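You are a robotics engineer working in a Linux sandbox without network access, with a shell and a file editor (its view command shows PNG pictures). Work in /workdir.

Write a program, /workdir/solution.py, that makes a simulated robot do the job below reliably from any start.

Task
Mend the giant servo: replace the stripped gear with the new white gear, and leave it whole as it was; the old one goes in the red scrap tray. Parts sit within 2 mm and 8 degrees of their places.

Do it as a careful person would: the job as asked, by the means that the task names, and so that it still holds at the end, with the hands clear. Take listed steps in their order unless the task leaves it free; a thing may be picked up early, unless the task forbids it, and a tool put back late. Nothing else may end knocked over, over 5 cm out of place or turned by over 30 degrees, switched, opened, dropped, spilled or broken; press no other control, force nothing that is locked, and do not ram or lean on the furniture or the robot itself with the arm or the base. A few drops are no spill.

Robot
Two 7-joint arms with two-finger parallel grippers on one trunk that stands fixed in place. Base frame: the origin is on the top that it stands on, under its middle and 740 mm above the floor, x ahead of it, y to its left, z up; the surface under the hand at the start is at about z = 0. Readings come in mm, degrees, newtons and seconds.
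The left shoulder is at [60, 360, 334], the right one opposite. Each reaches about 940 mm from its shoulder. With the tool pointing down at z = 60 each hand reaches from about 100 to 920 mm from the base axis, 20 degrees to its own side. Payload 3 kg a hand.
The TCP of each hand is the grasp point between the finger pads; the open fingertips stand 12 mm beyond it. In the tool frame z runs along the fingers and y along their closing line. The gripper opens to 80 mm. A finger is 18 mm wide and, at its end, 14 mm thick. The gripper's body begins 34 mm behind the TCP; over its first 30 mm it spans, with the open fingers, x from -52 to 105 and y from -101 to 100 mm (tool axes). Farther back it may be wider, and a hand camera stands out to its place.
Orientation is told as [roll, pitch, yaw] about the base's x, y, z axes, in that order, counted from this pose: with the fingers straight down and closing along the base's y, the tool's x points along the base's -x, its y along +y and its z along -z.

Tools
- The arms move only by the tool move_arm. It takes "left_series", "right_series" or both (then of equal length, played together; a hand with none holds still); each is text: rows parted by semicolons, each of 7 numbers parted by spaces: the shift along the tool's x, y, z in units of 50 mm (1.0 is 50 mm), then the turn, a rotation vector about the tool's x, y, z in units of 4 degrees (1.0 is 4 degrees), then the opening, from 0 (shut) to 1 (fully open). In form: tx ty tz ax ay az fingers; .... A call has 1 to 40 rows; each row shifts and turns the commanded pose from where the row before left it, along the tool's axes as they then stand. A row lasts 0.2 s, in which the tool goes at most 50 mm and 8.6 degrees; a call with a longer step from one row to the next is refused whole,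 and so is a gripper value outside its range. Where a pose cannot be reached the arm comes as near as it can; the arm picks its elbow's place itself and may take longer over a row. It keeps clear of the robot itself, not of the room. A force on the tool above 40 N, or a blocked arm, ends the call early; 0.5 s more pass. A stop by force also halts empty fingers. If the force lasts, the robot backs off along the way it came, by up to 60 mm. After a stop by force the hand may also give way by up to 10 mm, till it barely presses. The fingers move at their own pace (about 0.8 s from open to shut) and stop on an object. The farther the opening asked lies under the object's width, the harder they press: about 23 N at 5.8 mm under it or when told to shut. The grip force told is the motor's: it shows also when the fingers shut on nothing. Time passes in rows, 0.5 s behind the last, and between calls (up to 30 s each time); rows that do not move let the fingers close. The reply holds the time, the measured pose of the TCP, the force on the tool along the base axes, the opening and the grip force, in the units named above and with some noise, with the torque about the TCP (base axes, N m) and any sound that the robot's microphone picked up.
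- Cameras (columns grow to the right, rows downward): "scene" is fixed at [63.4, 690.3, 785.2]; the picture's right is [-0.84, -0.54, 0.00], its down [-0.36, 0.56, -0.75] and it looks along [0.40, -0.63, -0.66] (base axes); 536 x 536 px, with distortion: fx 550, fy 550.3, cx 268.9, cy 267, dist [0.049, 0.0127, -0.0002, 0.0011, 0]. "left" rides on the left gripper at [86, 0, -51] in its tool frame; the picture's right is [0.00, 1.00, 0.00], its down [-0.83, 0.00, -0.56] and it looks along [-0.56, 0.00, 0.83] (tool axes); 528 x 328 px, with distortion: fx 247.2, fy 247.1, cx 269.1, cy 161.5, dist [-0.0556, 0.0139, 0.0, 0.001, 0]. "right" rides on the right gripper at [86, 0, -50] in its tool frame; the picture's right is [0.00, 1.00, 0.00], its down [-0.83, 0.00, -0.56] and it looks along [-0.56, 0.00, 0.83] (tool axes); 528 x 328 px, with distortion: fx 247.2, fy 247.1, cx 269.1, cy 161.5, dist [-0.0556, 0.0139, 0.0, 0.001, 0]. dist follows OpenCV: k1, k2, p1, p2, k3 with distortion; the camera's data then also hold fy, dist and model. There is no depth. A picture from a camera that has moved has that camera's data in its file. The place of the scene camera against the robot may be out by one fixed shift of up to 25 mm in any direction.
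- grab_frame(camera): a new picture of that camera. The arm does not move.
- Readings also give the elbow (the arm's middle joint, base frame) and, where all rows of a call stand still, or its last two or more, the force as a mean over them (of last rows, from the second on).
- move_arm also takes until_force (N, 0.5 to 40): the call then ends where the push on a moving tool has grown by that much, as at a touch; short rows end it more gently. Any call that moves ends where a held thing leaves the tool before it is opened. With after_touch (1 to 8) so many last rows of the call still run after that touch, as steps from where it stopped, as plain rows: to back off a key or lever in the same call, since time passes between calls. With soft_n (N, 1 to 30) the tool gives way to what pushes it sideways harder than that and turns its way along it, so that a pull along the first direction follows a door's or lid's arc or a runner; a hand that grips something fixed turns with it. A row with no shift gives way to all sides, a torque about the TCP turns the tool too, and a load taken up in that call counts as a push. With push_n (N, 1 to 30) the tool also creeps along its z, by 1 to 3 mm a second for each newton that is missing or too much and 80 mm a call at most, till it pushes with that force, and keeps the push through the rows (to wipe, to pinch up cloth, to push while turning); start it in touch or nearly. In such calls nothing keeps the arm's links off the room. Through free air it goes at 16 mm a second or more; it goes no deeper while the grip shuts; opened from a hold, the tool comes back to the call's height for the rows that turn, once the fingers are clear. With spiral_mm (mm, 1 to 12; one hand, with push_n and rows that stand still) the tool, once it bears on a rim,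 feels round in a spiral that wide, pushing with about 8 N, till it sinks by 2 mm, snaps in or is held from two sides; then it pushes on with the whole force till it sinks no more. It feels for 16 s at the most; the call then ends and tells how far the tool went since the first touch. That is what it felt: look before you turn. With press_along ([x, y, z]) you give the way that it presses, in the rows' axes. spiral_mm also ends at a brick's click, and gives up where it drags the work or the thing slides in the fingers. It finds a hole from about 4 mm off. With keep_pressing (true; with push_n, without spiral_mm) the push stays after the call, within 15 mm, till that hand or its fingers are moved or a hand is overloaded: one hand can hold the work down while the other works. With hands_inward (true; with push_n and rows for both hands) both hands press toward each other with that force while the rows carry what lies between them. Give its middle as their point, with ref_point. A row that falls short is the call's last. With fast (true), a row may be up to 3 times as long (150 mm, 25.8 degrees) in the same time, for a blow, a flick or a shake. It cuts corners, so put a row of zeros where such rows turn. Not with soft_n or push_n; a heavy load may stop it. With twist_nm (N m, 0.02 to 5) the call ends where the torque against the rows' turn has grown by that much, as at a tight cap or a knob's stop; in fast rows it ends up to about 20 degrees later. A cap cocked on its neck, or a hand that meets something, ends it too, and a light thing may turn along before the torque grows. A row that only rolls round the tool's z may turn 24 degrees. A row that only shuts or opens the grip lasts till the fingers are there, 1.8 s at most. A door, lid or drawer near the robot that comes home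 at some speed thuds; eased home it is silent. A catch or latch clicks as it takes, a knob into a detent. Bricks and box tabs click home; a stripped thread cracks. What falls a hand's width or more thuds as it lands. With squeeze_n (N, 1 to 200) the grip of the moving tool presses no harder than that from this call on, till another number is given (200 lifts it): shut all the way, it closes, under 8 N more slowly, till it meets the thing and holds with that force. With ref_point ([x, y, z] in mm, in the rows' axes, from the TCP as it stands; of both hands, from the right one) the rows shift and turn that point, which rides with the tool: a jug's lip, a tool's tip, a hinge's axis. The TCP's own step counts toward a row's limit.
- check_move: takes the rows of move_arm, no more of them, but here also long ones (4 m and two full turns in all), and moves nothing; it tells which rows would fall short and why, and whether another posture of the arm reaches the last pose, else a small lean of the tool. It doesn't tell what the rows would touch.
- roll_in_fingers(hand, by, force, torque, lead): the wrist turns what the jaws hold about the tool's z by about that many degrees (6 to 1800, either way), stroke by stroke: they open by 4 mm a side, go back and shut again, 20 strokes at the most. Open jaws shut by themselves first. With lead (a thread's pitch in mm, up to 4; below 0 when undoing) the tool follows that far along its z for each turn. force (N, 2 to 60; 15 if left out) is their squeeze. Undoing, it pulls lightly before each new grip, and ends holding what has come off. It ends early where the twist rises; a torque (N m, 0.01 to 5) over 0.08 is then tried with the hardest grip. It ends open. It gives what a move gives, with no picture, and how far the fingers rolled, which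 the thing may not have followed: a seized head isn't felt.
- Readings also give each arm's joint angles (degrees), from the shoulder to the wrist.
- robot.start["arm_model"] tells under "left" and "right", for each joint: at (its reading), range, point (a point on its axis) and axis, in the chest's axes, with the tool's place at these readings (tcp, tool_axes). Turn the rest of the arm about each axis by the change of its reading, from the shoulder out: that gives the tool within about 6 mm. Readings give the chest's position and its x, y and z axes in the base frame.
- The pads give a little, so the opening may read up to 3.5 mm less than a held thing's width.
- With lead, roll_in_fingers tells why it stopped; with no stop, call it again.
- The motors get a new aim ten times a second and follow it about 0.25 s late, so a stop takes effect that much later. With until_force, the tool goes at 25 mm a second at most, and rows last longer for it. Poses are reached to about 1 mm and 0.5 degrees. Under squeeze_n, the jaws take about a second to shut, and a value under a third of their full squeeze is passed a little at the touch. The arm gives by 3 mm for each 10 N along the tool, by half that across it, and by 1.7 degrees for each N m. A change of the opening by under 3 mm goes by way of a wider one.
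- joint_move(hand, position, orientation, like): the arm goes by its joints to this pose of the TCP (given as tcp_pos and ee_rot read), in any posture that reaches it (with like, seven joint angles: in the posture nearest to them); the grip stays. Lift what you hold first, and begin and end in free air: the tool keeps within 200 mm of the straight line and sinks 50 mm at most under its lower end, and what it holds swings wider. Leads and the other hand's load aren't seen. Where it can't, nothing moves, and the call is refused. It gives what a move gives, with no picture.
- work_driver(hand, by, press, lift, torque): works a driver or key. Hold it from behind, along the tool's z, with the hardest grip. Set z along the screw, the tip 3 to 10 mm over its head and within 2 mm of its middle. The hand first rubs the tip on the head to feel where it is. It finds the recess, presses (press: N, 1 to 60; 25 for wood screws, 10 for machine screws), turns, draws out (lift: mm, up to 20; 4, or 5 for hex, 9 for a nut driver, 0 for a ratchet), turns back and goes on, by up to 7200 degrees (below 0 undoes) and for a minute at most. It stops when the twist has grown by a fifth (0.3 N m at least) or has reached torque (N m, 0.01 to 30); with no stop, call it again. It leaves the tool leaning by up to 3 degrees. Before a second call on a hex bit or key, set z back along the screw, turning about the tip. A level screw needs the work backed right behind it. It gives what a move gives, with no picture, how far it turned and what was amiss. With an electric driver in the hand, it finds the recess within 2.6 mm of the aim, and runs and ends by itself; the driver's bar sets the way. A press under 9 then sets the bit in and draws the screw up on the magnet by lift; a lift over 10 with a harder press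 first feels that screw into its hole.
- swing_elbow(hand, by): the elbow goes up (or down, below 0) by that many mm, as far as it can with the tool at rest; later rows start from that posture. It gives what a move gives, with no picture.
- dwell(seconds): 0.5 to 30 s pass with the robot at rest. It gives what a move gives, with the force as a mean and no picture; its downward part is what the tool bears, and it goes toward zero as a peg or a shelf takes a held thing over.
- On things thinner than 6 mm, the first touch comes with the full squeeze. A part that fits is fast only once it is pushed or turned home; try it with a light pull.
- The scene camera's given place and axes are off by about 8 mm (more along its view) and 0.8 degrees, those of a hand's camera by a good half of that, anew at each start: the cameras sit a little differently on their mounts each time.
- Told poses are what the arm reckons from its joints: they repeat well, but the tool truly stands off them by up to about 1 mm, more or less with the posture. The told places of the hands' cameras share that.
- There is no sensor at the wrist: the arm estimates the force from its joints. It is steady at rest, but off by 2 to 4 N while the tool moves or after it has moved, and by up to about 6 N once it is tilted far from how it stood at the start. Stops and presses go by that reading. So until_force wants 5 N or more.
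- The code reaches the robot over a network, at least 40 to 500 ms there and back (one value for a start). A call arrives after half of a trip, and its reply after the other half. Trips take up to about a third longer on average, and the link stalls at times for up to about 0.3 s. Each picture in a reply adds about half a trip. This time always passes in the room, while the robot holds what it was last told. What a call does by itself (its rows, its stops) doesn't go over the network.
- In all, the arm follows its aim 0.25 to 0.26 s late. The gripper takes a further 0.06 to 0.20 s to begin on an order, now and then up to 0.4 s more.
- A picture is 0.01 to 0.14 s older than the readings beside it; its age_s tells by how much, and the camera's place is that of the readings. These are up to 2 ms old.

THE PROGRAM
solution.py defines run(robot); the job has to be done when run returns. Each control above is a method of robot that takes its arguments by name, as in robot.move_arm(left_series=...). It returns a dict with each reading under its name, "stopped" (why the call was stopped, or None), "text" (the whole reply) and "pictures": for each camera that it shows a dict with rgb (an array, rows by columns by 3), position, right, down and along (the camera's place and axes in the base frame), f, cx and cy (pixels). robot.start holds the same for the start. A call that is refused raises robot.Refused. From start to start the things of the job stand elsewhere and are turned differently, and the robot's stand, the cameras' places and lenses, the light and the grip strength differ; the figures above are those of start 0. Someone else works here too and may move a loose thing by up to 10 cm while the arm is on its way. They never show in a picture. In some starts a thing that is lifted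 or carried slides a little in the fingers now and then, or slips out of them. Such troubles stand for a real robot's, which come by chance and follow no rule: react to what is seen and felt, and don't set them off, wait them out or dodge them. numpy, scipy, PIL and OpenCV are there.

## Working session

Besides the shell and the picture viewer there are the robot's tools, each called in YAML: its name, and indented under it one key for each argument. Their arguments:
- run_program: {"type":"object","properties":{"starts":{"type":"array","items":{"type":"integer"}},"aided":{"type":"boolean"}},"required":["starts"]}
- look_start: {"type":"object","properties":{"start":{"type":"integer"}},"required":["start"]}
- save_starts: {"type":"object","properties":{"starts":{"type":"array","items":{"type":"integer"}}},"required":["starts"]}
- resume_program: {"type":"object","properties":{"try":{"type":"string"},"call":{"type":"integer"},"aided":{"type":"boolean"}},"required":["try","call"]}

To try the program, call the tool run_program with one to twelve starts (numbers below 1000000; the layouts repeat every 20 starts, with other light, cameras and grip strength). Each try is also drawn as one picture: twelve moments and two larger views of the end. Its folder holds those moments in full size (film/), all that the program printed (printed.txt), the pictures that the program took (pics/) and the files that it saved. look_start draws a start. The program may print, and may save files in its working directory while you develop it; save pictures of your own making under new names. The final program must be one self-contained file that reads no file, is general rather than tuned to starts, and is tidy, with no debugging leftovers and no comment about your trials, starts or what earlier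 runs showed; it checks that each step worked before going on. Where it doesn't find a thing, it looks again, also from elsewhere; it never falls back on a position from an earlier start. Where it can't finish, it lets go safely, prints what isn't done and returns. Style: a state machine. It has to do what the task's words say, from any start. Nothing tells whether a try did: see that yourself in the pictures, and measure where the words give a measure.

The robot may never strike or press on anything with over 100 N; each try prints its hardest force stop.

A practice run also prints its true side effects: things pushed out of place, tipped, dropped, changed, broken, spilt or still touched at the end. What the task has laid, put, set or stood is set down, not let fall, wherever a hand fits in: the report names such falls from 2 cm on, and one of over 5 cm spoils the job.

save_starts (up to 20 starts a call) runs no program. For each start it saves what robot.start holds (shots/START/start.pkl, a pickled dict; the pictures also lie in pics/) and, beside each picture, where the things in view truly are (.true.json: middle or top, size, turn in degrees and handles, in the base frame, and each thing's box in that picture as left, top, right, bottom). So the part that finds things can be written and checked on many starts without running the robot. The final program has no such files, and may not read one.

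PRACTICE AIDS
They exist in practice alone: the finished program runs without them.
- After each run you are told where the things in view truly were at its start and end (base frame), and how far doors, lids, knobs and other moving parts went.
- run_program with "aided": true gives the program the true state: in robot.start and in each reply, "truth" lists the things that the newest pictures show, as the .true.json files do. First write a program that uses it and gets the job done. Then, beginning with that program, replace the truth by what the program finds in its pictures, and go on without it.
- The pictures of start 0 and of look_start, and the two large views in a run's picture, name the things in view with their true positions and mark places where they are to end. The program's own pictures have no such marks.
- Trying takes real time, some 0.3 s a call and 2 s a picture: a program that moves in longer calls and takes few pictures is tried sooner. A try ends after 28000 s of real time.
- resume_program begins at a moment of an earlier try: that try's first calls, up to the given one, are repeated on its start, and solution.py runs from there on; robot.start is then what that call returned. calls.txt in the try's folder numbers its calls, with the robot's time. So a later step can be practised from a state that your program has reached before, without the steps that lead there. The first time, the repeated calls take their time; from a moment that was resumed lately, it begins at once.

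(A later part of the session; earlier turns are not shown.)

```bash
cd /workdir && cat src/40_motion.py
```

```text
# ---------------------------------------------------------------- room to move

SHOULDER = np.array([60.0, 360.0])


class Terrain:
    """The height of the highest thing over each square millimetre around the board."""

    SIZE = (1300, 900)

    def __init__(self, middle, things):
        self.origin = middle[:2] - np.array(self.SIZE[::-1]) / 2
        self.heights = np.zeros(self.SIZE, np.float32)
        self.grown = {0: self.heights}
        bodies = [pose(solid.corners) for model, pose in things for solid in model.solids]
        for corners in sorted(bodies, key=lambda body: body[:, 2].max()):
            outline = cv2.convexHull(np.round(corners[:, :2] - self.origin).astype(np.int32))
            cv2.fillConvexPoly(self.heights, outline, float(corners[:, 2].max()))

    def read(self, layer, points):
        cells = np.clip(np.round(points[..., :2] - self.origin).astype(int), 0, np.array(self.SIZE[::-1]) - 1)
        return layer[cells[..., 1], cells[..., 0]]

    def height(self, points, margin=0):
        """The greatest height within the margin of each point."""
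        if margin not in self.grown:
            shape = cv2.MORPH_ELLIPSE if margin < 8 else cv2.MORPH_RECT
            self.grown[margin] = cv2.dilate(self.heights, cv2.getStructuringElement(shape, (2 * margin + 1,) * 2))
        return self.read(self.grown[margin], points)

    def overlap(self, points, margin):
        """How far the points would have to rise to clear everything within the margin."""
        return float((self.height(points, margin) - points[:, 2]).max())

    def room(self, points):
        """Each point's distance from the nearest place that is not bare board."""
        bare = (np.abs(self.heights - BOARD_TOP) < 0.5).astype(np.uint8)
        return self.read(cv2.distanceTransform(bare, cv2.DIST_L2, 3), points)


def wrist_yaw(pose):
    """The tool's yaw, counted within the range that the left wrist can sweep."""
    return wrap(pose.yaw + 110) - 110


def spare_reach(points):
    """How far inside the left hand's range on the board each point lies."""
    own, other = (np.linalg.norm(points[:, :2] - SHOULDER * (1, side), axis=1) for side in (1, -1))
    return np.min([790 - own, own - 240, other - 205, points[:, 0] - 150], axis=0)


def uncramped(tool):
    """The pose, shifted away from the shoulder if the elbow would else swing out toward the wall beside the bench."""
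    away = tool([0, 0, -207])[:2] - SHOULDER
    return Pose(tool.p + np.r_[away * max(0.0, 295 / norm(away) - 1), 0], tool.R)


def blend(start, goal, share):
    yaws = [wrist_yaw(pose) for pose in (start, goal)]
    leans = [turn_vector(about_z(-yaw) @ pose.R @ DOWN) for yaw, pose in zip(yaws, (start, goal))]
    p, yaw, lean = (a + share * (b - a) for a, b in ((start.p, goal.p), yaws, leans))
    return Pose(p, about_z(yaw) @ turn(lean) @ DOWN)


def route(start, goal, terrain, points, headroom):
    """Poses that lead from start to goal and keep the points, given in the tool's frame, clear of the terrain."""
    swing = max(abs(wrist_yaw(goal) - wrist_yaw(start)), norm(turn_vector(start.R.T @ goal.R)))
    count = math.ceil(max(norm(goal.p[:2] - start.p[:2]) / 16, swing / 3.9, 1))
    way = [start, *(uncramped(blend(start, goal, k / count)) for k in range(1, count)), goal]
    needed = np.array([pose.p[2] + terrain.overlap(pose(points), 12) + headroom for pose in way])
    needed = np.minimum(np.maximum.accumulate(needed), np.maximum.accumulate(needed[::-1])[::-1])
    kept = sorted({*range(0, count, 2), count})
    return [way[k].at_height(max(way[k].p[2], *needed[max(k - 2, 0):k + 3])) for k in kept] + [goal]


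# ---------------------------------------------------------------- the arms

class Setback(Exception):
    """A step went wrong in a way that a fresh look and another try may put right."""


class Hand:
    """One arm: turns wanted poses into rows, which count from its `aim`, and keeps its newest readings."""

    TOUCH = 7.0

    def __init__(self, robot, side):
        self.robot, self.side = robot, side
        self.heard_snap = False
        self.read(robot.start)
        self.aim, self.wanted_opening = self.pose, self.opening

    def read(self, reply):
        rotation = Rotation.from_euler("xyz", reply[self.side + "_ee_rot"], degrees=True).as_matrix()
        self.pose = Pose(reply[self.side + "_tcp_pos"], rotation @ DOWN)
        self.opening = reply[self.side + "_opening"]
        self.drift = abs(reply[self.side + "_joint angles"][2])
        sounds = "".join(line for line in reply["text"].splitlines() if line.startswith("heard"))
        if "snap" in sounds or "pop" in sounds:
            self.heard_snap = sounds.rfind("snap") > sounds.rfind("pop")

    def row(self, shift=(0, 0, 0), rotation=(0, 0, 0)):
        numbers = [*np.divide(shift, 50), *np.divide(rotation, 4), min(1.0, self.wanted_opening / 80)]
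        return " ".join(f"{number:.5f}" for number in numbers)

    def rows(self, legs, swing=8.0):
        """Rows for straight legs from the present pose on; a leg is its end pose and its stride per row."""
        rows, here = [], self.aim
        for goal, stride in legs:
            step = here.inv() * goal
            rotation = turn_vector(step.R)
            count = math.ceil(max(norm(step.p) / stride, norm(rotation) / swing) - 1e-6)
            rows += [self.row(turn(-rotation * k / count) @ step.p / count, rotation / count) for k in range(count)]
            here = goal
        return rows

    def play(self, rows, goal, **options):
        """Run rows that lead to the goal; returns whether they were stopped early."""
        stopped = False
        while rows and not stopped:
            reply = self.robot.move_arm(**{self.side + "_series": ";".join(rows[:40])}, **options)
            self.read(reply)
            rows, stopped = rows[40:], bool(reply["stopped"])
        miss = np.r_[self.pose.p - goal.p, turn_vector(self.pose.R @ goal.R.T)]
        self.aim = self.pose if stopped or np.abs(miss).max() > 1.5 else goal.nudged(0.35 * miss)
        return stopped

    def can_follow(self, poses):
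        """Whether the arm reaches the poses, of which a long list is thinned out."""
        chosen = np.unique(np.linspace(0, len(poses) - 1, 30).round().astype(int))
        rows = self.rows([(poses[k], 1000) for k in chosen], 180) or [self.row()]
        return "every row is in reach" in self.robot.check_move(**{self.side + "_series": ";".join(rows)})["text"]

    def follow(self, poses, stride=40, opening=None):
        """Move through the poses; a new opening is taken up after the first of them."""
        legs = [(pose, stride) for pose in poses]
        rows = self.rows(legs[:1])
        if opening is not None:
            self.wanted_opening = opening
        if self.play(rows + self.rows(legs)[len(rows):] + [self.row()], poses[-1]):
            raise Setback("a move was stopped")
        if norm(self.pose.p - poses[-1].p) > 8:
            raise Setback("a move fell short")

    def settle(self, goal, tolerance):
        """Take out what a move has left of its error."""
        for _ in range(3):
            miss = goal.p - self.pose.p
            if norm(miss * [1, 1, 0.4]) < tolerance and norm(turn_vector(self.pose.R.T @ goal.R)) < 0.7:
                return
            self.follow([goal], 10)

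    def straighten(self):
        """Take the plain posture with the elbow up, from which the arm drifts over many moves."""
        x, y = self.pose.p[:2] - SHOULDER
        bearing, yaw = -math.degrees(math.atan2(y, x)), wrist_yaw(self.pose)
        self.read(self.robot.joint_move(hand=self.side, position=self.pose.p.tolist(), orientation=[0, 0, wrap(yaw)],
                                        like=[bearing, -20, 0, 150, 0, 50, bearing + yaw]))
        self.aim = self.pose

    def feel_down(self, end, *stages):
        """Sink toward the end pose by stages of (height over it, stride); returns the height that is left.

        A touch well above the end is tried again, to tell an obstacle from a passing brush.
        """
        for _ in range(3):
            before = self.pose.p[2]
            legs = [(end.raised(height), stride) for height, stride in stages if end.p[2] + height < before]
            if not legs or not self.play(self.rows(legs), legs[-1][0], until_force=self.TOUCH):
                break
            if before - self.pose.p[2] < 0.7 or self.pose.p[2] < end.p[2] + 1.5:
                break
        return self.pose.p[2] - end.p[2]

    def press_home(self):
        """Push along the fingers, harder each time, until a catch is heard to snap."""
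        for force in (8, 14, 22):
            if not self.heard_snap:
                self.play([self.row()] * 6, self.aim, push_n=force)
                self.aim = self.pose

    def set_fingers(self, opening, sink=0.0):
        self.wanted_opening = opening
        goal = self.aim.raised(-sink)
        self.play(self.rows([(goal, 5)]) + [self.row()] * 3, goal)

    def look(self):
        return View(self.robot.grab_frame(camera=self.side)["pictures"][self.side], self.pose, self.opening)
```

```bash
cd /workdir && sed -n 1,340p src/50_job.py
```

```text
# ---------------------------------------------------------------- what stands where

class Bench:
    """What is known of the things on the board, and the ways to learn more of them from a picture."""

    def __init__(self):
        self.board = None
        self.servo = Thing("servo", SERVO)
        self.tray = Thing("scrap tray", TRAY)
        self.parts = self.stripped, self.white, _, _, self.cover, self.arm = servo_parts()
        self.stack = [part for part in self.parts if part is not self.white]
        self.mount = Pose()

    def others(self, *left_out):
        return [(thing.model, thing.pose) for thing in (self.servo, self.tray, *self.parts)
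                if thing.pose is not None and thing not in left_out]

    def terrain(self, *left_out):
        return Terrain(self.board.p, [(BOARD, self.board)] + self.others(*left_out))

    def seat_of(self, part):
        return self.servo.pose * part.seat

    def is_in_tray(self, part):
        x, y, z = self.tray.pose.inv()(part.pose(part.model.centre))
        return abs(x) < 32 and abs(y) < 42 and z < TRAY.height

    def move_servo(self, pose):
        self.servo.pose = pose
        for part in self.stack:
            part.lies_at(self.seat_of(part), SEATED)

    def calibrate(self, views, with_arm):
        """Fit the camera's seat on its mount together with the shut servo; returns the poorest agreement."""
        def arrange(x):
            mount, servo = self.mount.nudged(x[:6]), self.servo.pose.nudged([x[6], x[7], 0, 0, 0, x[8]])
            arm = servo * self.arm.seat.nudged([x[9], x[10], 0, 0, 0, x[11]])
            sights = [(view.mounted(mount), SHUT_SERVO, servo, [(ARM, arm)] * with_arm) for view in views]
            return sights + [(view, ARM, arm, []) for view in views] * with_arm

        x = fit_edges(arrange, (4, 4, 4, 0.6, 0.6, 0.6, 4, 4, 3, 0.3, 0.3, 4), WIDE)
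        agreement = min(view.agreement(*rest) for view, *rest in arrange(x))
        self.mount = self.mount.nudged(x[:6])
        self.arm.seat = self.arm.seat.nudged([0, 0, 0, 0, 0, x[11]])
        self.move_servo(self.servo.pose.nudged([x[6], x[7], 0, 0, 0, x[8]]))
        return agreement

    def find_arm(self, view):
        """The arm tells which end of the servo is which; returns whether it was seen."""
        matches = []
        for servo in (self.servo.pose, self.servo.pose * Pose(R=about_z(180))):
            places = (servo * self.arm.seat)(lattice(-2, 2, -2, 2, 0, 2))
            guesses = [(servo.R @ about_z(yaw), places) for yaw in range(-90, 90, 6)]
            matches.append((*best_match(view, ARM, guesses, LYING, []), servo))
        pose, agreement, servo = max(matches, key=itemgetter(1))
        if agreement > SEEN:
            self.arm.seat = Pose(self.arm.seat.p, about_z(pose.yaw - servo.yaw))
            self.move_servo(servo)
        return agreement > SEEN

    def track_servo(self, view):
        """Follow the servo, which slides when it is pushed; returns whether it was seen."""
        for reaches in (FINE, WIDE):
            pose, agreement = refine([view], SERVO, self.servo.pose, PUSHED, self.others(self.servo), reaches)
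            if agreement > SEEN:
                self.move_servo(pose)
                return True
        return False

    def sight(self, thing, view):
        """Improve the thing's pose with one more picture; returns whether it shows the thing there."""
        others = self.others(thing)
        reaches = WIDE if thing.doubt is ASKEW and len(thing.views) == 1 else COARSE
        pose, _ = refine(thing.views[-3:] + [view], thing.model, thing.pose, thing.doubt, others, reaches)
        pose, agreement = refine([view], thing.model, pose, np.multiply(thing.doubt, (1, 1, 0.01, 0.01, 0.01, 1)), others)
        if agreement > SEEN:
            thing.pose = pose
            thing.views.append(view)
        return agreement > SEEN

    def parking_spots(self, part):
        """Free spots on the board, handy and well within reach, each with its cost."""
        spots = self.board(lattice(-140, 100, -400, 400, 0, 20))
        from_servo = np.linalg.norm(spots[:, :2] - self.servo.pose.p[:2], axis=1)
        room = self.terrain(part).room(spots) - part.model.radius
        costs = (from_servo / 120 + np.maximum(0, 180 - from_servo) / 25 + np.maximum(0, 110 - spare_reach(spots)) / 12
                 + np.maximum(0, 40 - room) / 8 + np.maximum(0, spots[:, 0] - self.board.p[0] - 40) / 30)
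        return [(costs[k], spots[k]) for k in np.argsort(costs) if room[k] > 10][:25]

    def guesses(self, thing, rotations, middle, span):
        """The poses in which the thing might rest around the middle: on the board, on the servo or on its shaft."""
        places = lattice(-span, span, -span, span, 0, 2.5) + middle
        terrain = self.terrain(thing, *(part for part in self.parts if part not in self.stack))
        places[:, 2] = np.min([terrain.height(places + step) for step in lattice(-3, 3, -3, 3, 0, 6)], axis=0)
        on_servo = np.linalg.norm(places[:, :2] - self.servo.pose.p[:2], axis=1) < 60
        places = places[(places[:, 2] < BOARD_TOP + 25) | on_servo & isinstance(thing, Part)]
        guesses = [(rotation, places - [0, 0, thing.model.lowest(Pose(R=rotation))]) for rotation in rotations]
        if isinstance(thing, Part):
            heights = np.arange(0, thing.entry - thing.seat.p[2] + 2, 1.5)
            shaft = self.seat_of(thing)(np.vstack([lattice(-2, 2, -2, 2, z, 2) for z in heights]))
            guesses += [(rotation, shaft) for rotation in rotations if rotation[2, 2] > 0.99]
        return guesses

    def find(self, thing, view, middle, span):
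        """Search the picture for the thing, upright around the middle; returns whether it was found."""
        heading, others = (thing.pose or self.board).yaw, self.others(thing)
        rotations = [about_z(heading + yaw) for yaw in ([0] if thing.is_round else range(-90, 90, 8))]
        pose, agreement = best_match(view, thing.model, self.guesses(thing, rotations, middle, span), LYING, others)
        if agreement < FOUND:
            return False
        flipped = pose * Pose(R=about_z(180))
        if view.agreement(thing.model, flipped, others) > agreement + 0.03:
            pose = flipped
        thing.lies_at(pose, ASKEW if isinstance(thing, Part) else LYING)
        thing.views.append(view)
        if thing is self.servo:
            self.move_servo(pose)
        return True

    def is_taken(self, place, part):
        """Whether another loose part is known to lie there."""
        loose = [other for other in self.parts if other not in (part, *self.stack) and other.pose is not None]
        return any(norm(other.pose.p[:2] - place[:2]) < 12 for other in loose)

    def hints(self, part, view, middle, span):
        """Up to two places where the picture has something like the part, any way up."""
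        model, others = part.model, self.others(part)
        rotations = [rotation for rest in part.rests for rotation in part.attitudes(rest)]
        places = []
        for pose, agreement in best_matches(view, model, self.guesses(part, rotations, middle, span), ASKEW, others, 36):
            place = pose(model.centre)
            if agreement > HINTED and view.share_shown(model, pose, others) > 0.5 and not self.is_taken(place, part):
                places += [place] if all(norm(place - other) > 35 for other in places) else []
        return places[:2]

    def identify(self, part, views, middle):
        """Work out how the part lies near the middle; returns whether the views show it there."""
        pose, agreement = match_any_way_up(views, part, middle, self.others(part))
        if agreement < FOUND or self.is_taken(pose.p, part):
            return False
        part.lies_at(pose.levelled(), LYING)
        return True

    def watch(self, view, things):
        """Notice which of the loose things in plain view are no longer where they were."""
        for thing in things:
            others = self.others(thing)
            if norm(thing.pose.p - view.camera.p) < 280 and view.share_shown(thing.model, thing.pose, others) > 0.8:
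                if refine([view], thing.model, thing.pose, LYING, others)[1] < SEEN:
                    self.find(thing, view, thing.pose.p, 120)


# ---------------------------------------------------------------- the job

class State(Enum):
    FIND_SERVO = auto()
    CALIBRATE = auto()
    SURVEY = auto()
    CHOOSE_STEP = auto()
    SEARCH = auto()
    APPROACH = auto()
    GRASP = auto()
    LIFT = auto()
    TIP = auto()
    PARK = auto()
    SCRAP = auto()
    SEAT = auto()
    PRESS = auto()
    CHECK = auto()
    INSPECT = auto()
    RECOVER = auto()
    GIVE_UP = auto()
    DONE = auto()


class Mender:
    """The state machine: each state is the method of its name and returns the state that follows."""

    PATIENCE = 70  # states that one step may take
    REST = (300, -650, 400)
    LOOKOUTS = (((390, 330, 390), -90), ((390, 0, 390), -90), ((480, 150, 390), -180), ((390, -150, 390), -230))
    # Shifts (across and along the servo) and turns that are tried in order when a part does not go home.
    SEAT_OFFSETS = ((0, 0, 0), (0, 0, 0), (0, 1.2, 0), (0, -1.2, 0), (1.2, 0, 0), (-1.2, 0, 0), (0, 0, 1.5), (0, 0, -1.5),
                    (0, 2.4, 0), (0, -2.4, 0))

    def __init__(self, robot):
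        self.hand, self.idle_hand = Hand(robot, "left"), Hand(robot, "right")
        self.eye = self.hand.pose.inv() * View(robot.start["pictures"]["left"], self.hand.pose, 0).told
        self.troubles = (Setback, robot.Refused)
        self.bench = Bench()
        self.part = None
        self.grip = Grip(Pose(), 80, 0, False)
        self.hold = None
        self.destination = None
        self.placed_by = None
        self.pressed = False
        self.scrapped = False
        self.to_come_off = {self.bench.stripped}
        self.inspections = 0
        self.effort = 0

    def run(self):
        state = State.FIND_SERVO
        while state is not State.DONE:
            self.effort += 1
            if self.effort > self.PATIENCE:
                state = State.GIVE_UP
            try:
                state = getattr(self, state.name.lower())()
            except self.troubles as trouble:
                print(f"{state.name}: {trouble}")
                state = State.RECOVER

    # ---- seeing and moving

    @property
    def work_yaw(self):
        """The tool's yaw at which the fingers close across the servo and the wrist is farthest from its limits."""
        return wrap(self.bench.servo.pose.yaw + 20, 180) - 110

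    def viewpoint(self, target, distance, yaw):
        rotation = pointing(yaw)
        return uncramped(Pose(target - rotation @ self.eye([0, 0, distance]), rotation))

    def look(self):
        bench = self.bench
        view = self.hand.look().mounted(bench.mount)
        if self.hold is not None:
            self.check_hold(view)
        loose = [part for part in bench.parts if part not in (*bench.stack, self.part, bench.stripped)]
        bench.watch(view, [thing for thing in (bench.tray, *loose) if thing.pose is not None])
        return view

    def look_at_servo(self):
        view = self.look()
        if not self.bench.track_servo(view):
            self.seek(self.bench.servo, self.bench.servo.pose.p)
            raise Setback("the servo was not where it had been")
        return view

    def way_to(self, goal, terrain=None, opening=None):
        points = [BODY_POINTS, finger_points(self.hand.opening), finger_points(opening or self.hand.opening)]
        if self.hold is None:
            return route(self.hand.pose, goal, terrain or self.bench.terrain(), np.vstack(points), 15)
        points.append(self.hold(self.part.outside))
        return route(self.hand.pose, goal, terrain or self.bench.terrain(self.part), np.vstack(points), self.part.headroom)

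    def travel(self, goal, opening=None):
        self.hand.follow(self.way_to(goal, opening=opening), opening=opening)

    def try_travel(self, goal, opening=None):
        if not self.hand.can_follow(self.way_to(goal, opening=opening)):
            return False
        self.travel(goal, opening)
        return True

    def mind_posture(self):
        """Straighten the arm in the free air over the servo before its elbow can stray."""
        if self.hand.drift > (35 if self.hold is None else 70):
            self.travel(uncramped(Pose(self.bench.servo.pose([0, 0, 230]), pointing(self.work_yaw))))
            self.hand.straighten()

    def tightness(self, tool, terrain):
        """0 where the open hand has room to spare at this pose, 1 where it just fits, None where it does not."""
        if norm(uncramped(tool).p - tool.p) > 5:
            return None
        fingers = tool(np.vstack([finger_points(self.grip.opening), finger_points(self.grip.opening - 8)]))
        for tightness, (finger_margin, body_margin) in enumerate(((5, 14), (2, 6))):
            if terrain.overlap(fingers, finger_margin) < -0.8 and terrain.overlap(tool(BODY_POINTS), body_margin) < -4:
                return tightness
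        return None

    def awkwardness(self, tool):
        lean = math.degrees(math.acos(min(1.0, -tool.R[2, 2])))
        return abs(wrist_yaw(tool) - self.work_yaw) / 40 + lean / 6

    def best_tool_pose(self, options, terrain):
        """Of the options (cost, tool pose), the cheapest at which the hand fits and which the arm reaches."""
        rated = [(cost, self.tightness(tool, terrain), tool) for cost, tool in options]
        fitting = [(cost + 1.5 * tightness, tool) for cost, tightness, tool in rated if tightness is not None]
        missed = []
        for _, tool in sorted(fitting, key=itemgetter(0)):
            if any(norm(tool.p - other.p) < 25 and norm(turn_vector(tool.R.T @ other.R)) < 19 for other in missed):
                continue
            if self.hand.can_follow(self.way_to(tool, terrain)):
                return tool
            missed.append(tool)
        return None

    def holding(self):
        return abs(self.hand.opening - self.grip.width) < 4

    def check_hold(self, view):
        """Measure how the part sits in the fingers, where it may have slid down, swung or twisted."""
        part, tool = self.part, view.tool
        if not self.holding():
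            raise Setback(f"the {part.name} has left the fingers")
        expected = tool * self.hold
        pose, agreement = refine([view], part.model, expected, HELD, [], pivot=tool.p)
        slides = np.outer(np.arange(-4, part.headroom - 5, 0.7), [0, 0, -1])
        swung = [expected.nudged([0, 0, 0, *(angle * tool.R[:, 1])], tool.p) for angle in range(-24, 25, 4)]
        if not part.is_round:
            swung += [expected * Pose(R=about_z(angle)) for angle in range(-21, 22, 3)]
        slid, better = best_match(view, part.model, [(guess.R, guess.p + slides) for guess in swung], HELD, [], 3)
        if better > max(SEEN, agreement + 0.08):
            print(f"the {part.name} has shifted in the fingers")
            pose, agreement = slid, better
        part.pose = pose if agreement > SEEN else expected
        self.hold = tool.inv() * part.pose

    def lower_onto(self, height):
        """Set the held part down by touch on a surface at about that height."""
        end = self.hand.aim.raised(height - self.part.model.lowest(self.hand.aim * self.hold))
        left = self.hand.feel_down(end, (3, 4), (-5, 1))
        if not self.holding():
            raise Setback(f"the {self.part.name} has left the fingers")
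        if abs(left) > 3.5:
            raise Setback(f"the {self.part.name} did not come to rest where it should")

    def let_go(self, state, sink=0.0):
        self.part.lies_at(self.hand.pose * self.hold, SET_DOWN)
        self.hold, self.placed_by = None, state
        self.pressed = False
        self.hand.set_fingers(self.grip.opening, sink)
        return State.CHECK

    def views_around(self, middle):
        """Look around the middle from several sides, then all over the board; yields (view, its middle, its span)."""
        under_hand = np.r_[self.hand.pose.p[:2], middle[2]]
        spots = [(middle, 230, 0), (under_hand, 230, 0)] + [(middle, 230, yaw) for yaw in (-70, 70, -140)]
        spots += [(self.bench.board([0, y, 0]), 300, yaw) for yaw in (0, -90) for y in (-130, -330, 130, 330)]
        for target, distance, yaw in spots:
            self.mind_posture()
            if self.try_travel(self.viewpoint(target, distance, self.work_yaw + yaw)):
                yield self.look(), target, 0.75 * distance

    def seek(self, thing, middle):
        """Look for an upright thing until it is found; returns the view that shows it."""
        for view, target, span in self.views_around(middle):
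            if self.bench.find(thing, view, target, span):
```

```bash
cd /workdir && sed -n 341,700p src/50_job.py
```

```text
                return view
        raise Setback(f"the {thing.name} is nowhere to be seen")

    def seek_part(self):
        """Look for the part, which may have fallen, and examine from three sides whatever resembles it."""
        part, bench = self.part, self.bench
        for view, target, span in self.views_around(np.r_[part.pose.p[:2], BOARD_TOP + 20]):
            for hint in bench.hints(part, view, target, span):
                goals = [self.viewpoint(hint, 145 + part.model.radius, self.work_yaw + yaw) for yaw in (55, 0, -55, -110)]
                views = list(islice((self.look() for goal in goals if self.try_travel(goal, 80)), 3))
                if views and bench.identify(part, [view, *views][-3:], hint):
                    return
        raise Setback(f"the {part.name} is nowhere to be seen")

    def carry_to_free_spot(self, attitudes):
        """Take the part over a free spot in the best of the attitudes (cost, rotation); returns the tool's pose there."""
        part, bench = self.part, self.bench
        options = []
        for (spot_cost, spot), (cost, rotation) in product(bench.parking_spots(part), attitudes):
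            tool = Pose(spot - [0, 0, part.model.lowest(Pose(R=rotation))], rotation) * self.hold.inv()
            options.append((spot_cost + cost + self.awkwardness(tool), tool))
        tool = self.best_tool_pose(options, bench.terrain(part))
        if tool is None:
            raise Setback(f"there is no room to put the {part.name} down")
        self.travel(tool.raised(part.headroom + 12))
        self.look()
        if bench.terrain(part).room((tool * self.hold).p) < part.model.radius + 5:
            raise Setback("something has come into the way")
        return tool

    # ---- the states

    def find_servo(self):
        for hand in (self.idle_hand, self.hand):
            hand.follow([hand.pose.at_height(max(hand.pose.p[2], self.REST[2]))])
        self.idle_hand.follow([Pose(self.REST, self.idle_hand.pose.R)])
        for position, yaw in self.LOOKOUTS:
            start, goal = self.hand.pose, Pose(position, pointing(yaw))
            self.hand.follow([blend(start, goal, 0.5), goal], opening=80)
            view = self.hand.look()
            places = lattice(150, 650, -500, 500, BOARD_TOP, 5)
            guesses = [(about_z(yaw), places) for yaw in range(-90, 90, 10)]
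            pose, agreement = best_match(view, SHUT_SERVO, guesses, (5, 5, 0.01, 0.01, 0.01, 6), [])
            if agreement > SEEN:
                self.bench.servo.pose = pose
                self.bench.servo.views = [view]
                return State.CALIBRATE
        raise Setback("the servo is nowhere to be seen")

    def calibrate(self):
        bench = self.bench
        views = bench.servo.views
        for yaw in (0, 55, -55):
            goal = self.viewpoint(bench.servo.pose([0, 0, 85]), 175, self.work_yaw + yaw)
            self.hand.follow([goal], opening=80)
            views.append(self.hand.look())
            if yaw == 0 and not (bench.calibrate(views, False) > 0.3 and bench.find_arm(views[-1])):
                raise Setback("this is not the shut servo")
        if bench.calibrate(views, True) < 0.3:
            raise Setback("the pictures of the servo do not agree")
        bench.board = bench.servo.pose
        return State.SURVEY

    def survey(self):
        bench = self.bench
        middle = bench.board([0, -150, 0])
        self.travel(self.viewpoint(middle, 260, self.work_yaw))
        view = self.look()
        for thing in (bench.tray, bench.white):
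            if thing.pose is None and not bench.find(thing, view, middle, 200):
                self.seek(thing, middle)
        return State.CHOOSE_STEP

    def choose_step(self):
        bench = self.bench
        self.effort = 0
        self.to_come_off &= set(bench.stack)
        missing = [part for part in bench.parts if part is not bench.stripped and part not in bench.stack]
        if self.to_come_off or not self.scrapped:
            self.part = bench.stack[-1] if self.to_come_off else bench.stripped
            self.destination = State.SCRAP if self.part is bench.stripped else State.PARK
        elif missing:
            self.part, self.destination = missing[0], State.SEAT
        else:
            self.part, self.destination = bench.stripped, State.INSPECT
            return State.INSPECT
        return State.APPROACH

    def search(self):
        self.seek_part()
        return State.APPROACH

    def grip_cost(self, grip):
        part = self.part
        cost = self.awkwardness(part.pose * grip.pose)
        if grip.for_tipping:
            return cost + min(Pose(R=pointing(0, lean) @ grip.pose.R.T).tilt for lean in TIPPING_LEANS) / 2
        if self.destination is State.SEAT and not part.is_round:
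            return cost + self.awkwardness(self.bench.seat_of(part) * grip.pose)
        return cost

    def choose_grip(self):
        part = self.part
        grips = part.grips()
        self.grip = grips[0]
        tool = self.best_tool_pose([(self.grip_cost(grip), part.pose * grip.pose) for grip in grips], self.bench.terrain(part))
        if tool is None:
            self.effort += 15
            raise Setback(f"there is no room to grip the {part.name}")
        self.grip = self.grip._replace(pose=part.pose.inv() * tool)

    def ready_pose(self):
        """The grip's pose raised so that the fingertips are just over the part, or over the shafts."""
        part, servo = self.part, self.bench.servo.pose
        tool = part.pose * self.grip.pose
        top = part.model.highest(part.pose)
        if norm(part.pose.p[:2] - servo.p[:2]) < 40:
            top = max(top, servo.p[2] + TALL_TIP)
        return tool.raised(top + 8 - tool(finger_points(self.grip.opening))[:, 2].min())

    def approach(self):
        part, bench = self.part, self.bench
        if part is bench.stripped and bench.is_in_tray(part) and (self.placed_by is State.SCRAP or self.effort > 30):
            self.scrapped = True
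            return State.CHOOSE_STEP
        self.mind_posture()
        self.choose_grip()
        opening = self.grip.opening
        if part in bench.stack:
            self.travel(self.ready_pose(), opening)
            return State.GRASP if bench.sight(part, self.look_at_servo()) else State.SEARCH
        ready = self.ready_pose()
        overhead = uncramped(Pose(ready.p + [0, 0, 45] - 45 * ready.R[:, 0] * [1, 1, 0], pointing(ready.yaw)))
        sides = [self.viewpoint(part.pose.p, 160, ready.yaw + yaw) for yaw in (-60, 60)]
        for choices in ([overhead, ready.raised(45)], sides)[:2 if part.doubt is ASKEW else 1]:
            if any(self.try_travel(goal, opening) for goal in choices) and not bench.sight(part, self.look()):
                return State.SEARCH
        if part.doubt is ASKEW:
            part.pose, part.doubt = part.pose.levelled(), LYING
            self.choose_grip()
        self.travel(self.ready_pose(), opening)
        return State.GRASP if bench.sight(part, self.look()) else State.SEARCH

    def grasp(self):
        part, hand = self.part, self.hand
        tool = part.pose * self.grip.pose
        hand.settle(tool.at_height(hand.pose.p[2]), 1.2)
        if hand.feel_down(tool, (10, 4), (0, 2)) > 2:
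            raise Setback(f"the fingers met something above the {part.name}")
        hand.settle(tool, 0.8)
        hand.set_fingers(0)
        if not self.holding():
            raise Setback(f"the fingers missed the {part.name}")
        self.hold, self.placed_by = hand.pose.inv() * part.pose, None
        self.hold.p[1] = 0.0
        if part in self.bench.stack:
            self.bench.stack.remove(part)
        return State.LIFT

    def lift(self):
        self.hand.follow(self.way_to(self.hand.pose.raised(5))[:1], 10)
        self.look()
        return State.TIP if self.grip.for_tipping else self.destination

    def tip(self):
        """Stand a toppled part on its edge, turned as far as the hand can lean, so that it settles on its next face."""
        rotations = [pointing(yaw, lean) @ self.hold.R for yaw, lean in product(range(-180, 180, 45), TIPPING_LEANS)]
        tool = self.carry_to_free_spot([(Pose(R=rotation).tilt / 2, rotation) for rotation in rotations])
        sunk = BOARD_TOP - self.part.model.lowest(tool * self.hold)
        self.hand.feel_down(tool.raised(max(sunk, -1)), (3, 4), (0, 1))
        self.let_go(State.TIP)
        return State.SEARCH

    def park(self):
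        heading = self.bench.seat_of(self.part).yaw
        self.carry_to_free_spot([(abs(yaw) / 30, about_z(heading + yaw)) for yaw in (0, 45, -45, 90, -90)])
        self.lower_onto(BOARD_TOP)
        return self.let_go(State.PARK)

    def place_in_tray(self):
        tray = self.bench.tray
        options = []
        for spot in lattice(-14, 14, -24, 24, TRAY_FLOOR, 14):
            for yaw in range(-180, 180, 20):
                level = Pose(tray.pose(spot), about_z(self.part.pose.yaw + yaw)) * self.hold.inv()
                for lean in (0, 10, -10):
                    tool = level.nudged([0, 0, 0.26 * abs(lean), *(lean * level.R[:, 1])], tray.pose(spot))
                    options.append((norm(spot[:2]) / 10 + self.awkwardness(tool), tool))
        tool = self.best_tool_pose(options, self.bench.terrain(self.part))
        if tool is None:
            raise Setback("there is no room for the hand in the tray")
        return tool

    def scrap(self):
        tray = self.bench.tray
        tray.views = []
        tool = self.place_in_tray()
        in_tray = tray.pose.inv() * tool
        for height in (90, TRAY.height + 4):
            self.travel((tray.pose * in_tray).raised(height))
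            if not self.bench.sight(tray, self.look()):
                self.seek(tray, tray.pose.p)
                raise Setback("the tray has been moved")
        if norm((tray.pose * in_tray).p[:2] - self.hand.pose.p[:2]) > 4:
            raise Setback("the tray has been moved")
        self.lower_onto(tray.pose.p[2] + TRAY_FLOOR)
        return self.let_go(State.SCRAP)

    def seat(self):
        part, bench, hand = self.part, self.bench, self.hand
        seat = bench.seat_of(part)
        options = []
        for spin in range(-180, 180, 15) if part.is_round else (0,):
            tool = seat * Pose(R=about_z(spin)) * self.hold.inv()
            options.append((self.awkwardness(tool) + (6 if spin else 0), tool))
        tool = self.best_tool_pose(options, bench.terrain(part))
        if tool is None:
            return State.PARK
        spin = Pose(R=seat.R.T @ (tool * self.hold).R)
        depth = part.entry - part.seat.p[2]
        hand.heard_snap = False
        self.travel(tool.raised(TALL_TIP - part.seat.p[2] + part.headroom))
        for across, along, twist in self.SEAT_OFFSETS:
            self.look_at_servo()
            offset = Pose([across, along, 0]).nudged([0, 0, 0, 0, 0, twist], np.array([0, TALL_SHAFT - part.seat.p[1], 0]))
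            tool = bench.seat_of(part) * offset * spin * self.hold.inv()
            hand.settle(tool.raised(TALL_TIP - part.seat.p[2] + 4), 0.5)
            left = hand.feel_down(tool, (depth + 2, 3), (depth - 4, 1), (min(6, depth - 4), 2.5), (-3, 1))
            if not self.holding():
                raise Setback(f"the {part.name} has left the fingers")
            if part.is_round and left < 1.3:
                return self.let_go(State.SEAT)
            if not part.is_round and left < 2.3:
                return self.let_go(State.SEAT, sink=1.5)  # the least upward tug would undo the catch
            print(f"the {part.name} stops {left:.1f} mm above its seat")
            hand.follow([tool.raised(TALL_TIP - part.seat.p[2] + 6)], 8)
        self.effort += 15
        return State.PARK

    def press(self):
        """Push the cover or the arm home with the shut fingertips."""
        part = self.part
        tool = Pose(self.bench.seat_of(part)([0, -4, part.model.height + FINGER_LENGTH]), pointing(self.work_yaw))
        self.pressed = True
        self.hand.follow([tool.raised(20)], 15, opening=0)
        self.hand.feel_down(tool, (5, 3), (-4, 1))
        self.hand.press_home()
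        return State.CHECK

    def is_seated(self, part, view, slack=1.2):
        seat = self.bench.seat_of(part)
        pose, agreement = refine([view], part.model, seat, (0.2, 0.2, 2, 1, 1, 4), self.bench.others(part))
        return (agreement > SEEN and norm(pose.p - seat.p) < slack and pose.tilt < 3
                and (part.is_round or abs(wrap(pose.yaw - seat.yaw)) < 4))

    def check(self):
        part, bench = self.part, self.bench
        self.hand.follow(self.way_to(self.hand.pose.raised(5))[:1], 20, self.grip.opening)
        if self.placed_by is State.SEAT:
            loose = not (part.is_round or self.hand.heard_snap)
            to_press = loose and not self.pressed
            if not self.is_seated(part, self.look_at_servo(), 2.5 if to_press else 1.2):
                raise Setback(f"the {part.name} does not sit right")
            if to_press:
                return State.PRESS
            if loose and self.effort < self.PATIENCE / 3:
                raise Setback(f"the {part.name} was not heard to snap home")
            bench.stack.append(part)
            bench.move_servo(bench.servo.pose)
        else:
            view = self.look()
            if not (bench.sight(part, view) or bench.find(part, view, part.pose.p, 15)):
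                raise Setback(f"the {part.name} does not lie where it was put")
        part.views = []
        if self.placed_by is not self.destination:
            return State.APPROACH
        if part is bench.stripped:
            self.scrapped = bench.is_in_tray(part)
        return State.CHOOSE_STEP

    def inspect(self):
        bench = self.bench
        view = self.seek(bench.tray, bench.tray.pose.p)
        if not bench.find(bench.stripped, view, bench.tray.pose.p, 50):
            self.seek_part()
        self.scrapped = bench.is_in_tray(bench.stripped)
        self.travel(self.viewpoint(bench.servo.pose([0, 0, 85]), 175, self.work_yaw), 80)
        view = self.look_at_servo()
        self.to_come_off = {part for part in (bench.cover, bench.arm) if not self.is_seated(part, view)}
        if self.to_come_off or not self.scrapped:
            self.inspections += 1
            return State.CHOOSE_STEP if self.inspections < 3 else State.GIVE_UP
        self.hand.follow([self.hand.pose.raised(80)])
        print("the servo is mended")
        return State.DONE

    def recover(self):
        hand, bench = self.hand, self.bench
        if self.part is None:
            return State.FIND_SERVO if bench.board is None else State.SURVEY
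        if self.hold is not None and self.holding():
            return State.LIFT
        self.hold = None
        hand.set_fingers(max(hand.opening, self.grip.opening))
        if self.destination is State.INSPECT:
            return State.INSPECT
        return State.APPROACH if self.part in bench.stack else State.SEARCH

    def give_up(self):
        hand, bench = self.hand, self.bench
        if self.hold is not None and self.holding():
            with suppress(*self.troubles):
                self.tip() if self.grip.for_tipping else self.park()
        with suppress(*self.troubles):
            if self.hold is not None and self.holding():
                hand.feel_down(hand.aim.at_height(BOARD_TOP + FINGER_LENGTH), (0, 1.5))
                hand.set_fingers(self.grip.opening)
            hand.follow([hand.pose.at_height(max(hand.pose.p[2], 250))], 20)
        if not self.scrapped:
            print("not done: the stripped gear is not in the scrap tray")
        for part in bench.parts:
            if part is not bench.stripped and (part not in bench.stack or part in self.to_come_off):
                print(f"not done: the {part.name} is not in its place")
        return State.DONE


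def run(robot):
    Mender(robot).run()
```

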